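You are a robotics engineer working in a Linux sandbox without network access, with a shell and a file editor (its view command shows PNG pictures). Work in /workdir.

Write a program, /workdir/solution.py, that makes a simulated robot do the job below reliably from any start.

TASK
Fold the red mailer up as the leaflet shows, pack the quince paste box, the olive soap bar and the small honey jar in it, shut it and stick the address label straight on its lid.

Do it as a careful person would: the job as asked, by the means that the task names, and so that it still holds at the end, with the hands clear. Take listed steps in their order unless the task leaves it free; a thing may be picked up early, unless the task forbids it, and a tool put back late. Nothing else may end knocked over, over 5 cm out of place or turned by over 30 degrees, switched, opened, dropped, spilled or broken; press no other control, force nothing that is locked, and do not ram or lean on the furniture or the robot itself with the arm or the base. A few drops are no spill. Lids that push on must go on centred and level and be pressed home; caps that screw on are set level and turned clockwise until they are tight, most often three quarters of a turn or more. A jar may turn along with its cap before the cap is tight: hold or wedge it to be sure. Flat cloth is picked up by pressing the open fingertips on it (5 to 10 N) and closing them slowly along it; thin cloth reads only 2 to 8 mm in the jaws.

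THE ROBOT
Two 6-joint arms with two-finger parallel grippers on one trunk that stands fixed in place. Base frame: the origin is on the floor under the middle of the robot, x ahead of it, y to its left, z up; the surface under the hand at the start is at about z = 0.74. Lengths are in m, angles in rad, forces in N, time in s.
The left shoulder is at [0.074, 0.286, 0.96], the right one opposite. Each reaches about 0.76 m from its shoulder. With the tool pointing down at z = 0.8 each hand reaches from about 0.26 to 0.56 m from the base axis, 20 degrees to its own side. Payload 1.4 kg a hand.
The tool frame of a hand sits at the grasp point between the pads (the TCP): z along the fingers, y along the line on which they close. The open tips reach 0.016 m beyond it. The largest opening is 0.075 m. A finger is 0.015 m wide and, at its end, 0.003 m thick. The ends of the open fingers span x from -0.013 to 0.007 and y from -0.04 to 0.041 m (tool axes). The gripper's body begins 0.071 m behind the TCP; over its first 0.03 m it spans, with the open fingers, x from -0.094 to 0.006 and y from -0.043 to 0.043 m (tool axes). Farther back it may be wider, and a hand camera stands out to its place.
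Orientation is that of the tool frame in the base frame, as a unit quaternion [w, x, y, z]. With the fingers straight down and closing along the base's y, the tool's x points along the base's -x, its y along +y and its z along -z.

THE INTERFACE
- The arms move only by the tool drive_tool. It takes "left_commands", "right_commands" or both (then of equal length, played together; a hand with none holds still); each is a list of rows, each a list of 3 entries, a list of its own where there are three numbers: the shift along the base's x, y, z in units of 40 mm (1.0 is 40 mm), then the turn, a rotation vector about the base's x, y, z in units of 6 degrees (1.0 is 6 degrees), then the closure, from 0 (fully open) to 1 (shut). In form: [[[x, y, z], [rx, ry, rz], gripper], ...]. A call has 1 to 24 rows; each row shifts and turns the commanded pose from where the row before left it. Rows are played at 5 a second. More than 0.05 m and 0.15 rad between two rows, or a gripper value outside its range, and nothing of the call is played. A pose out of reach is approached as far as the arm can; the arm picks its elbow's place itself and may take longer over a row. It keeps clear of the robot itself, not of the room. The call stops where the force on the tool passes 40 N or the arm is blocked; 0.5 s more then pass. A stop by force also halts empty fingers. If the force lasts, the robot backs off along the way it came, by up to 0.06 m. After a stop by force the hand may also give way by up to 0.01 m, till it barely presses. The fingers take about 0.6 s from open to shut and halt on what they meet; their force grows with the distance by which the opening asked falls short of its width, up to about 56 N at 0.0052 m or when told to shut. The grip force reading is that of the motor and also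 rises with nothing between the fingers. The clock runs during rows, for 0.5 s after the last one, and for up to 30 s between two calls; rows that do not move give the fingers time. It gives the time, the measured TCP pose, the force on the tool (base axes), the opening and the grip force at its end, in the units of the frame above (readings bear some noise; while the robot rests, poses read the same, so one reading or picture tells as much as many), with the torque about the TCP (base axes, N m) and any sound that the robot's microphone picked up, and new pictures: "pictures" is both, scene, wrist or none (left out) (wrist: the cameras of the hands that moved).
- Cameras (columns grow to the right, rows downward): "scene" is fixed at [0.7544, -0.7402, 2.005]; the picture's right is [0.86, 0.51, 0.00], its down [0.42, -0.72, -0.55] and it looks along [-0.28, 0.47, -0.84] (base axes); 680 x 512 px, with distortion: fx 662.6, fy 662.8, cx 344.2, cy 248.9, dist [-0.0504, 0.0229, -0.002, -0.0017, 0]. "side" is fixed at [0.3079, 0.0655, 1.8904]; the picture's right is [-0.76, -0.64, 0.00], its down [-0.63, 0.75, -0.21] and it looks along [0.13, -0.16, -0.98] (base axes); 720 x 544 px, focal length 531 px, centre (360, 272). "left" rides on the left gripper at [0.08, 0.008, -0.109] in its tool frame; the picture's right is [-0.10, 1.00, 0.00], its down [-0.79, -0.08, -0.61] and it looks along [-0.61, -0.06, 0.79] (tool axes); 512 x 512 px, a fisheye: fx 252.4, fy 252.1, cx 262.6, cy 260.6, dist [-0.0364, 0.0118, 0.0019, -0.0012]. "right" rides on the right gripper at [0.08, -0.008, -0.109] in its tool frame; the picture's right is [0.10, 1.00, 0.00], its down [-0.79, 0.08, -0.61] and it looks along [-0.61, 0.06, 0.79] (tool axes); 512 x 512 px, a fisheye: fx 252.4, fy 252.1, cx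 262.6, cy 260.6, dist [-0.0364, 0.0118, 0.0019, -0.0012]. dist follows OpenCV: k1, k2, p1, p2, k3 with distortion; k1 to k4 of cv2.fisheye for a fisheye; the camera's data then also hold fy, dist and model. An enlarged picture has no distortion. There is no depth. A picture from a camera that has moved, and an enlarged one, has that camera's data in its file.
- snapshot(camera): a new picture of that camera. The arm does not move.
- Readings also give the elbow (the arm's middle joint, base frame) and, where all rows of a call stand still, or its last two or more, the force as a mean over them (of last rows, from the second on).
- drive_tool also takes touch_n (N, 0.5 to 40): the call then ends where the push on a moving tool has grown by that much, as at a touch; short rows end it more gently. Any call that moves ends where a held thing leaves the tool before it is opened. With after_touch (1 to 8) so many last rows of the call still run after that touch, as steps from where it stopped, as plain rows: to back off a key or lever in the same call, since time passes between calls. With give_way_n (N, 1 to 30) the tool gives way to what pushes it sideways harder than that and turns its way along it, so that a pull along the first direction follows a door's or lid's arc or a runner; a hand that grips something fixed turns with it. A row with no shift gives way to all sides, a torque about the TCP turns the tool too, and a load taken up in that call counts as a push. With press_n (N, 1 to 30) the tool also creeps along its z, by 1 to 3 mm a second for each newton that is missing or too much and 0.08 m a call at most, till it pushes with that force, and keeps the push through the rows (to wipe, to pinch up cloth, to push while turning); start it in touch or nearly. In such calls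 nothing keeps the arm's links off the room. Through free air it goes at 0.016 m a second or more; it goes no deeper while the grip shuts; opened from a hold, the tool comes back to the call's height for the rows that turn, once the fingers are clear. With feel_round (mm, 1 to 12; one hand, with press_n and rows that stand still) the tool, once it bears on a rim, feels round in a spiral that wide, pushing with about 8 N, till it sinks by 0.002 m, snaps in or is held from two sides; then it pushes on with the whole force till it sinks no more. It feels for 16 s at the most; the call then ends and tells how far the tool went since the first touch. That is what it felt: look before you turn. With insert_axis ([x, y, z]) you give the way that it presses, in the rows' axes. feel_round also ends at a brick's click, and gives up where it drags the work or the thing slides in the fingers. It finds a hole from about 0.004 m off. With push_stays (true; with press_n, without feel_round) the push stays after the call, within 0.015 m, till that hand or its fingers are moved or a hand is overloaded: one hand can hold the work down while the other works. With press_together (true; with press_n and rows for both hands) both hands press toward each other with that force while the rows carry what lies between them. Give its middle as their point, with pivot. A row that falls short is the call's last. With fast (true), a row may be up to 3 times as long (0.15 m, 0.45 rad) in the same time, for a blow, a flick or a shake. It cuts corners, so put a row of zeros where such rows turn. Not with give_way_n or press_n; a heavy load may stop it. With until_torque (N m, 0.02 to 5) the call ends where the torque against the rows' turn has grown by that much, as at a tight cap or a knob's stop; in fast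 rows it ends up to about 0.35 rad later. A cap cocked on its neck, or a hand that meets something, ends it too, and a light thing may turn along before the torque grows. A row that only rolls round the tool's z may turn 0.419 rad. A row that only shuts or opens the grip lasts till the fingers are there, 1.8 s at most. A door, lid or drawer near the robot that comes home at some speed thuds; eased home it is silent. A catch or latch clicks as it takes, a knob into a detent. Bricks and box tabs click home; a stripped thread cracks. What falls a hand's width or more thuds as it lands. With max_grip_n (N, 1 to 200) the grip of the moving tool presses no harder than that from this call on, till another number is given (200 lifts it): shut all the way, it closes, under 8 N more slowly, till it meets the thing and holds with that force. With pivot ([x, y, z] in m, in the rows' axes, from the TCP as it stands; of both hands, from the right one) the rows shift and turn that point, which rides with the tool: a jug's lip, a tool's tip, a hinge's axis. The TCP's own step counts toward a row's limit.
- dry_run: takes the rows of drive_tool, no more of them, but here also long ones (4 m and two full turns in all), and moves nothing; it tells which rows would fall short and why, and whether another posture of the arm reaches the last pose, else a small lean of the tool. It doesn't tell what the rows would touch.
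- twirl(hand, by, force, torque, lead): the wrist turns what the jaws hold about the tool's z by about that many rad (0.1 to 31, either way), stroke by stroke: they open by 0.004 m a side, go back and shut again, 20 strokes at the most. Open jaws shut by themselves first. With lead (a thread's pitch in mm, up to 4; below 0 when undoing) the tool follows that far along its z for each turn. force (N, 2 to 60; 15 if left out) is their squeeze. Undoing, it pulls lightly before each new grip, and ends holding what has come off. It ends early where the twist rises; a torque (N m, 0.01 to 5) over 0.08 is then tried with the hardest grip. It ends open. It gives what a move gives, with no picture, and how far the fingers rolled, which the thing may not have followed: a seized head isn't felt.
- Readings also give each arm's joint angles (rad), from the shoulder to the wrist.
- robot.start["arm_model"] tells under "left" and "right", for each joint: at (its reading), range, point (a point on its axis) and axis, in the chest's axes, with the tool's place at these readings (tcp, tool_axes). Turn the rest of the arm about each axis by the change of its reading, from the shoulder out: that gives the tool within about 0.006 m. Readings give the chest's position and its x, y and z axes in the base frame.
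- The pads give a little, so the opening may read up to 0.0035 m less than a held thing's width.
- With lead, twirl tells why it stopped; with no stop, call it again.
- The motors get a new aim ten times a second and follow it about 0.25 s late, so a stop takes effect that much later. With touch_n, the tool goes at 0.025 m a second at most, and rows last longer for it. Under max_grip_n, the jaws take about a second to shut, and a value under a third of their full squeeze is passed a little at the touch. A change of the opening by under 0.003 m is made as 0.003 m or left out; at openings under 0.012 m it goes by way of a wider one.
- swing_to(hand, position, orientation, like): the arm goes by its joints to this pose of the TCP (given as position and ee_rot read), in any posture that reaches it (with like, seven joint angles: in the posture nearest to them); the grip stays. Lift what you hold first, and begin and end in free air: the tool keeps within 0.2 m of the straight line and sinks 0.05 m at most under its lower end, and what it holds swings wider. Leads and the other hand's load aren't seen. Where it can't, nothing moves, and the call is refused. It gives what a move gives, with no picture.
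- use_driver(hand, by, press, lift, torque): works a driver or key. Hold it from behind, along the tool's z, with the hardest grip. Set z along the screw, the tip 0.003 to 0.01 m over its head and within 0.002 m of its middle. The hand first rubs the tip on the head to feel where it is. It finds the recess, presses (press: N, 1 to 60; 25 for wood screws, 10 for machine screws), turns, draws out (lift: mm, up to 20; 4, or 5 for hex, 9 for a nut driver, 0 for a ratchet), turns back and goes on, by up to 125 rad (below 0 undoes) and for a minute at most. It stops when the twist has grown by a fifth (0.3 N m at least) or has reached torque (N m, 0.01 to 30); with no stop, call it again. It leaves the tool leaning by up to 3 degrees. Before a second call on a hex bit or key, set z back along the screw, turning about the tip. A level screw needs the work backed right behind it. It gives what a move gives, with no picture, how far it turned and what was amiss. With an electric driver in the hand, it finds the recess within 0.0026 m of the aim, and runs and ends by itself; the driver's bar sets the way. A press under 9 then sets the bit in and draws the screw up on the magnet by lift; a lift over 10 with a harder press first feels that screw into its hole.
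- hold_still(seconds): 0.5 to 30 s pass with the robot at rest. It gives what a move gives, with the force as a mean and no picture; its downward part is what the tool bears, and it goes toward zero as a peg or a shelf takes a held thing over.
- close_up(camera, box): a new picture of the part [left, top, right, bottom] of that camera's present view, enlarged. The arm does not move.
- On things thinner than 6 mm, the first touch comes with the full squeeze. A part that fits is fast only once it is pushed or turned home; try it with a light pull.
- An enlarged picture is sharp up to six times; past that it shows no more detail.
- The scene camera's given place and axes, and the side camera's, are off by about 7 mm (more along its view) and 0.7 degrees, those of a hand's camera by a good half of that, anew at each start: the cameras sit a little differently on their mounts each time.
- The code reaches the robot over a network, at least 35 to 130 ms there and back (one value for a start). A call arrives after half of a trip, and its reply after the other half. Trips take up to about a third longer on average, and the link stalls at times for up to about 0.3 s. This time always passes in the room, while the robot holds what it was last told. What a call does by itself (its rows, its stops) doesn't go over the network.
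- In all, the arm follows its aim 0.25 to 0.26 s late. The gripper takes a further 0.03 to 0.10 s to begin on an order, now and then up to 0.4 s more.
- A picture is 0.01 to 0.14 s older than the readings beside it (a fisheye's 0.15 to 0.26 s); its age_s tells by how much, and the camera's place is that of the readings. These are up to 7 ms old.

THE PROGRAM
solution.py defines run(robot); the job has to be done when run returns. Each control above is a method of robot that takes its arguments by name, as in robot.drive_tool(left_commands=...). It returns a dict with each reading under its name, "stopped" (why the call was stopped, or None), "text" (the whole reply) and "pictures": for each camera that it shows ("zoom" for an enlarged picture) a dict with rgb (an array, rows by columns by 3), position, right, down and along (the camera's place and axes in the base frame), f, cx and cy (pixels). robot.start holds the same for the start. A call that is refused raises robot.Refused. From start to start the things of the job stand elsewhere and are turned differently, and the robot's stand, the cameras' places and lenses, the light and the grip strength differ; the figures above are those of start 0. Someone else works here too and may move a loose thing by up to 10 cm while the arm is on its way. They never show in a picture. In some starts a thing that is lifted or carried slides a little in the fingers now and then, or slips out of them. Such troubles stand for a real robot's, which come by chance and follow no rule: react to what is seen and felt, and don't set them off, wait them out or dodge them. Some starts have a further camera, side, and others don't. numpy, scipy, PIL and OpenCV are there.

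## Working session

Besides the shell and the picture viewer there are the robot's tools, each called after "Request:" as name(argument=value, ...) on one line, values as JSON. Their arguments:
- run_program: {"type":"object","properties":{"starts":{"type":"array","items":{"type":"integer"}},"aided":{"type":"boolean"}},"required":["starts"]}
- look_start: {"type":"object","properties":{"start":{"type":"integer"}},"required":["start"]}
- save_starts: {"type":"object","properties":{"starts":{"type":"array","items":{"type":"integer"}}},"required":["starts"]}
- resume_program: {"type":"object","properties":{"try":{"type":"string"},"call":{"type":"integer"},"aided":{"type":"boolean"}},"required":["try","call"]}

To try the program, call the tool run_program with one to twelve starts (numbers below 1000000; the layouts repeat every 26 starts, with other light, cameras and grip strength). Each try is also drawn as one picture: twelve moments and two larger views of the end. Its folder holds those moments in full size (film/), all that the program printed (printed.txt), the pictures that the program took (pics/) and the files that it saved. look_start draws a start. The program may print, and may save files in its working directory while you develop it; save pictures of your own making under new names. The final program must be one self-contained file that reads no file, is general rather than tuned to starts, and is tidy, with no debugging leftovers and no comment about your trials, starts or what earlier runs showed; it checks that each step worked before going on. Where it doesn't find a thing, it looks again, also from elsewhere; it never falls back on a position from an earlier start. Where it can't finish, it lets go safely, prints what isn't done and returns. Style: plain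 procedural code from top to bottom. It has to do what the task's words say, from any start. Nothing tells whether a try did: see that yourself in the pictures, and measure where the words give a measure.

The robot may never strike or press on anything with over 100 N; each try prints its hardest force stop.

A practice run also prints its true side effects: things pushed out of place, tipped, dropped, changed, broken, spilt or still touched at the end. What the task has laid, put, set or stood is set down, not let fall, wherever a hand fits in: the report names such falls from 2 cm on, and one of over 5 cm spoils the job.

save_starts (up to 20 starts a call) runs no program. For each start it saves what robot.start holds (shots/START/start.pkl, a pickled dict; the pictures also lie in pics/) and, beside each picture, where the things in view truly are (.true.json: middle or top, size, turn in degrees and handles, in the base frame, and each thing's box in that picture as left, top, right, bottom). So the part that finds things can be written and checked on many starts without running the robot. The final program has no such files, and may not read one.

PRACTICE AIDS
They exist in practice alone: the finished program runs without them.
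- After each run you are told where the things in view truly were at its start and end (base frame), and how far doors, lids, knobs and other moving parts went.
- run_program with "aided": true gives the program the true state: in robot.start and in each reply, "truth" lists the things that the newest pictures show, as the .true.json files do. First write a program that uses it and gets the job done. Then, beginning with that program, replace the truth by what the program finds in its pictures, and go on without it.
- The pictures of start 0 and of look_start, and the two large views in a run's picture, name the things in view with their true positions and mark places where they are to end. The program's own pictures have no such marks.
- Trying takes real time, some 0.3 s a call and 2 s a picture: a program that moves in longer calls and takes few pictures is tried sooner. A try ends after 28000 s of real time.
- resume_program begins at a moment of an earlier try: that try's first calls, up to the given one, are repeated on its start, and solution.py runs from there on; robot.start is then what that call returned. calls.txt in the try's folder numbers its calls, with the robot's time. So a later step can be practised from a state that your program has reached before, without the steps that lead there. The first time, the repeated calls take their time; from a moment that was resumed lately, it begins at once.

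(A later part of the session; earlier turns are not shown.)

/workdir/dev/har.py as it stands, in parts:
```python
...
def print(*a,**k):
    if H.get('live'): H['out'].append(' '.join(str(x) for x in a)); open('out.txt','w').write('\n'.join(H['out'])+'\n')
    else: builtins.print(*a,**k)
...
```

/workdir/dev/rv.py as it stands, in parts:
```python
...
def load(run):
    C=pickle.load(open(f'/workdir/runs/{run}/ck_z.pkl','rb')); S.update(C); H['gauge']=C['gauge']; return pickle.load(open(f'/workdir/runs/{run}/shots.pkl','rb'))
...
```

View /tmp/m2.png

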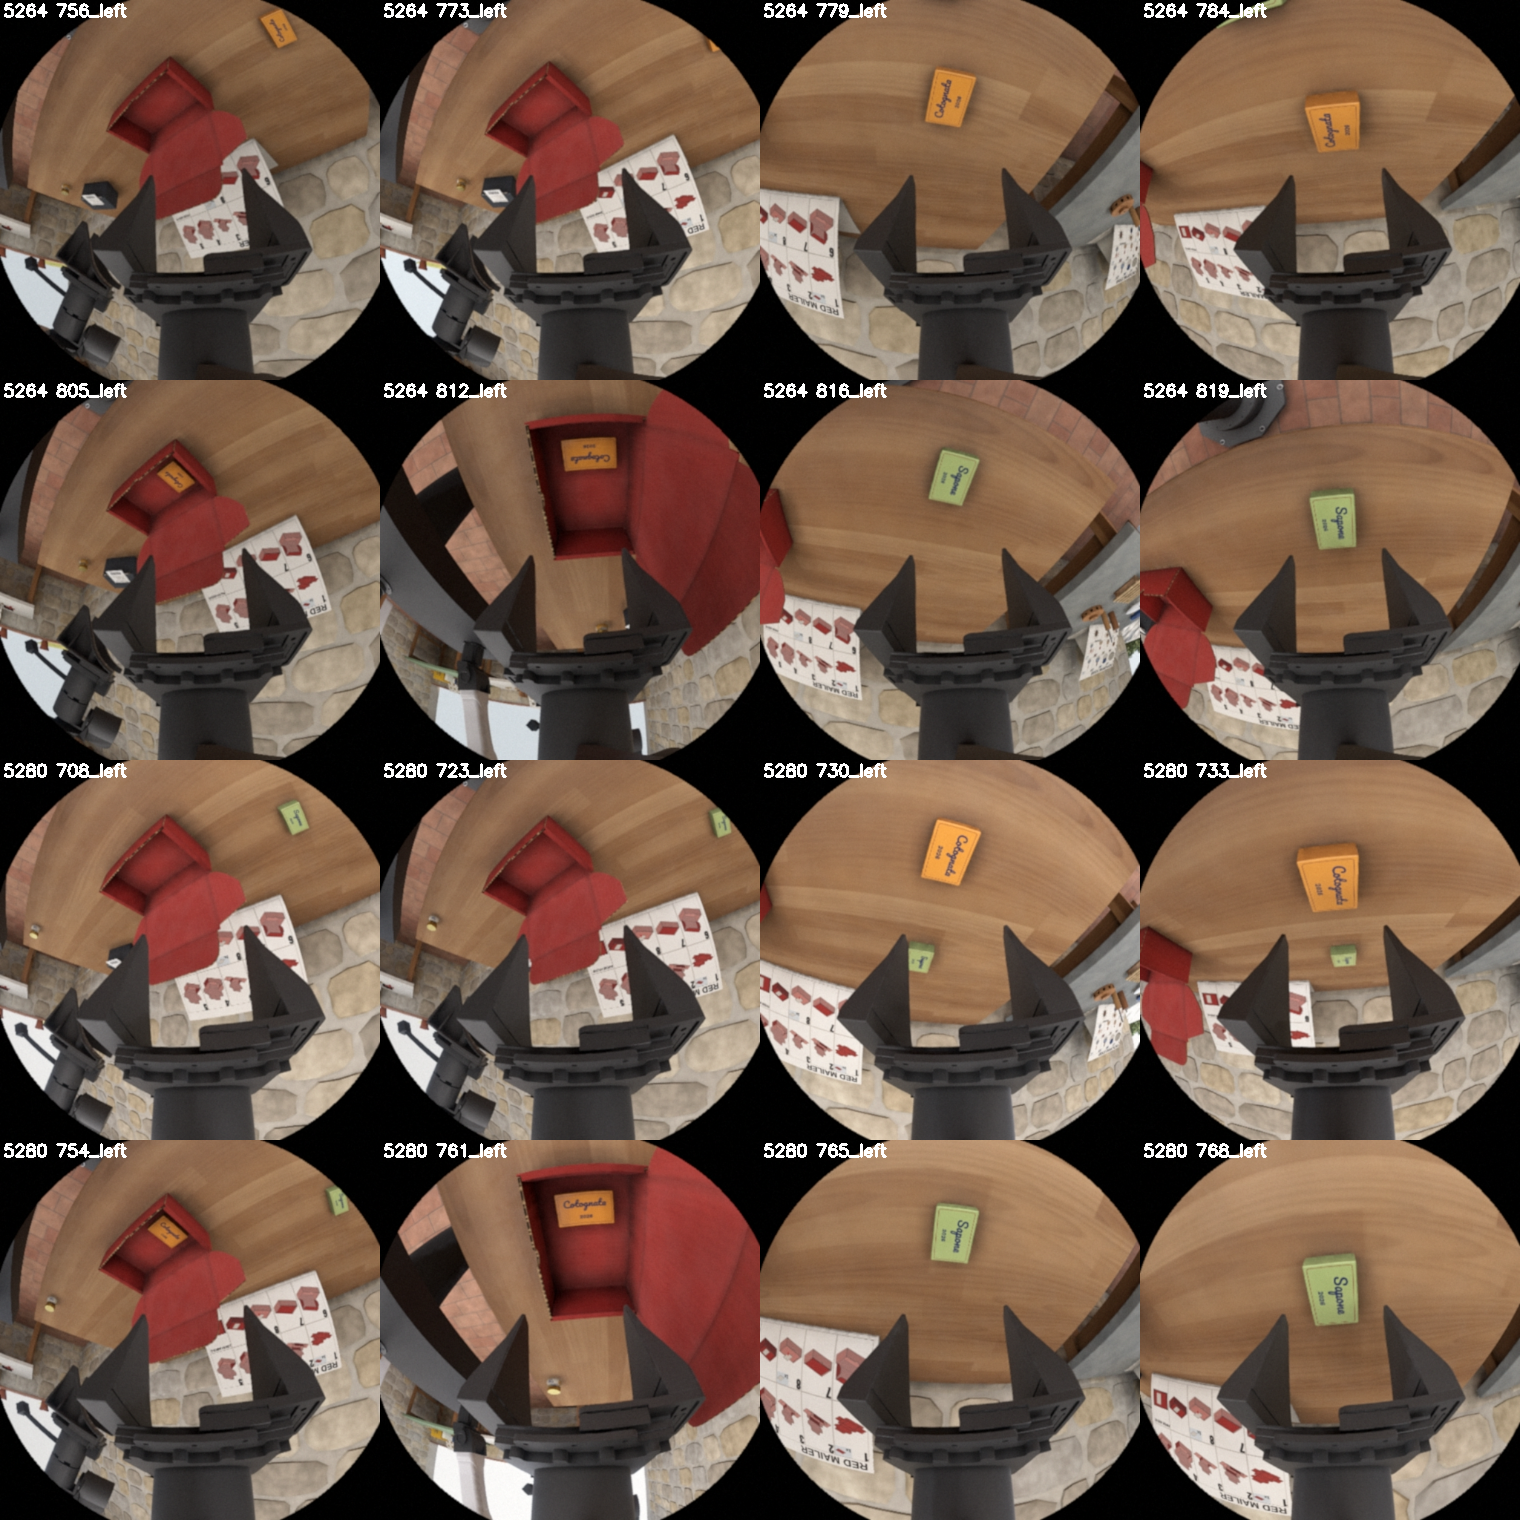

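```bash
cd /workdir && python3 - <<'E'
import cv2, numpy as np, json, glob
r=json.load(open('runs/127_start5246/pics/757_left.json'))
t=[]
for s in ('5264','5280'):
    fs=sorted(glob.glob(f'runs/135_start{s}/pics/*_left.png'),key=lambda f:int(f.split('/')[-1].split('_')[0]))
    for i,f in enumerate(fs):
        j=json.load(open(f[:-4]+'.json'))
        if np.linalg.norm(np.array(j['position'])-r['position'])<.07 and np.abs(np.array(j['along'])-r['along']).max()<.15:
            print(f)
            for g in fs[i-1:i+3]:
                im=cv2.resize(cv2.imread(g),(380,380)); cv2.putText(im,s+' '+g.split('/')[-1],(3,16),0,.55,(255,255,255),2); t.append(im)
            break
cv2.imwrite('/tmp/m3.png',np.vstack([np.hstack(t[:4]),np.hstack(t[4:])]))
E
grep -n "look_inside\|def park\|has slipped" solution.py
```

```text
runs/135_start5264/pics/023_left.png
runs/135_start5280/pics/018_left.png
1177:def park(name):
1750:def look_inside(name):
1765:        look_inside(name)
1777:        raise Balked(f'the {name} has slipped')
```

View /tmp/m3.png

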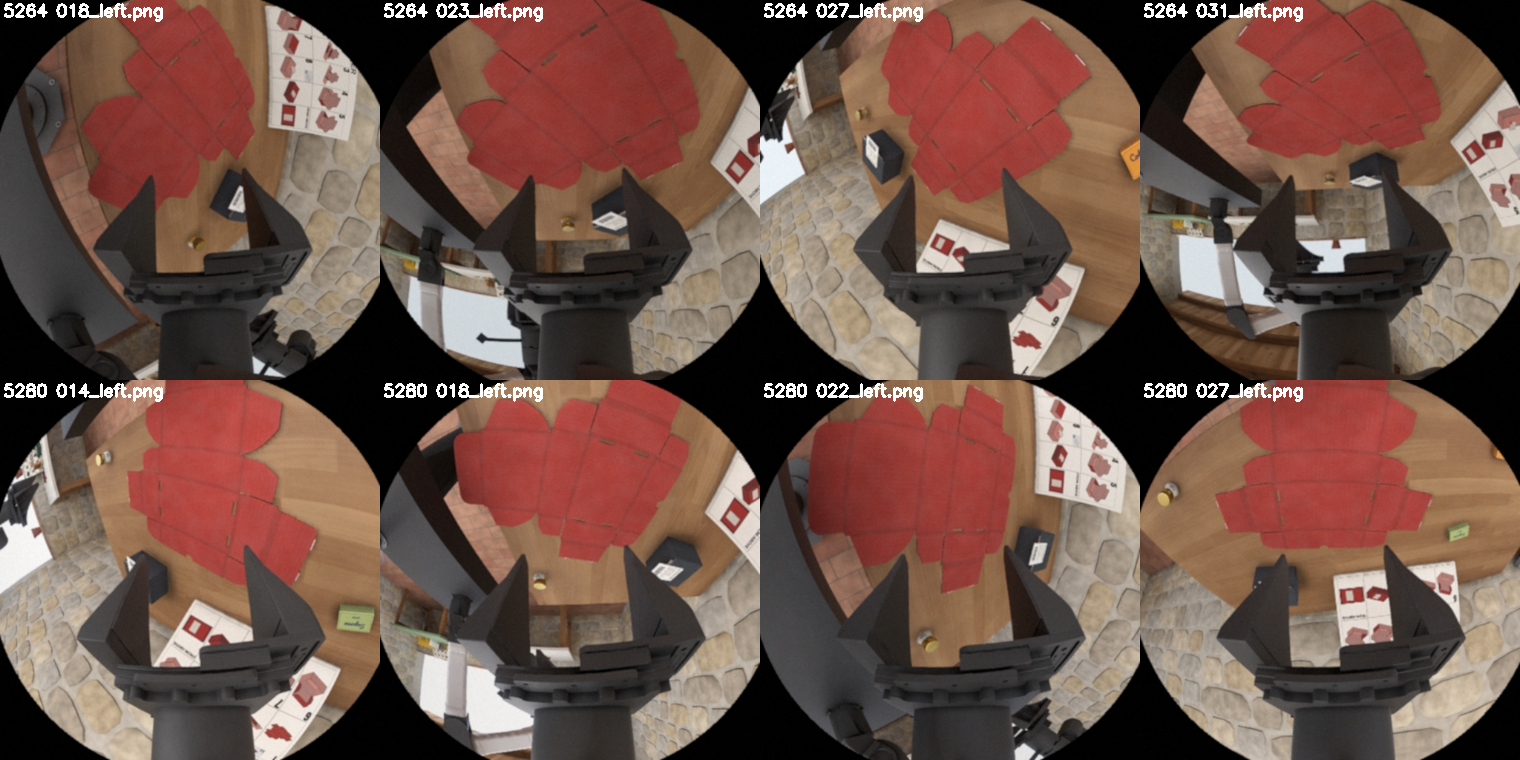

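```bash
cd /workdir && python3 -m py_compile solution.py && echo compiles; grep -n -E "^(import|from) " solution.py; grep -n -E "open\(|pickle|imread|imwrite|truth|np\.load" solution.py; for d in runs/134_* runs/135_*; do cmp -s $d/solution.py solution.py && echo -n "same " || echo -n "DIFF "; done; echo; cat runs/134_*/printed.txt runs/135_*/printed.txt | sort | uniq -c
```

```text
compiles
6:import re
7:from itertools import product
9:import cv2
10:import numpy as np
11:from scipy.ndimage import map_coordinates
12:from scipy.optimize import least_squares
13:from scipy.spatial.transform import Rotation
same same same same same same same same same same same same same same same same same same same same same same same same 
     24 The mailer is folded, packed, shut and labelled.
```

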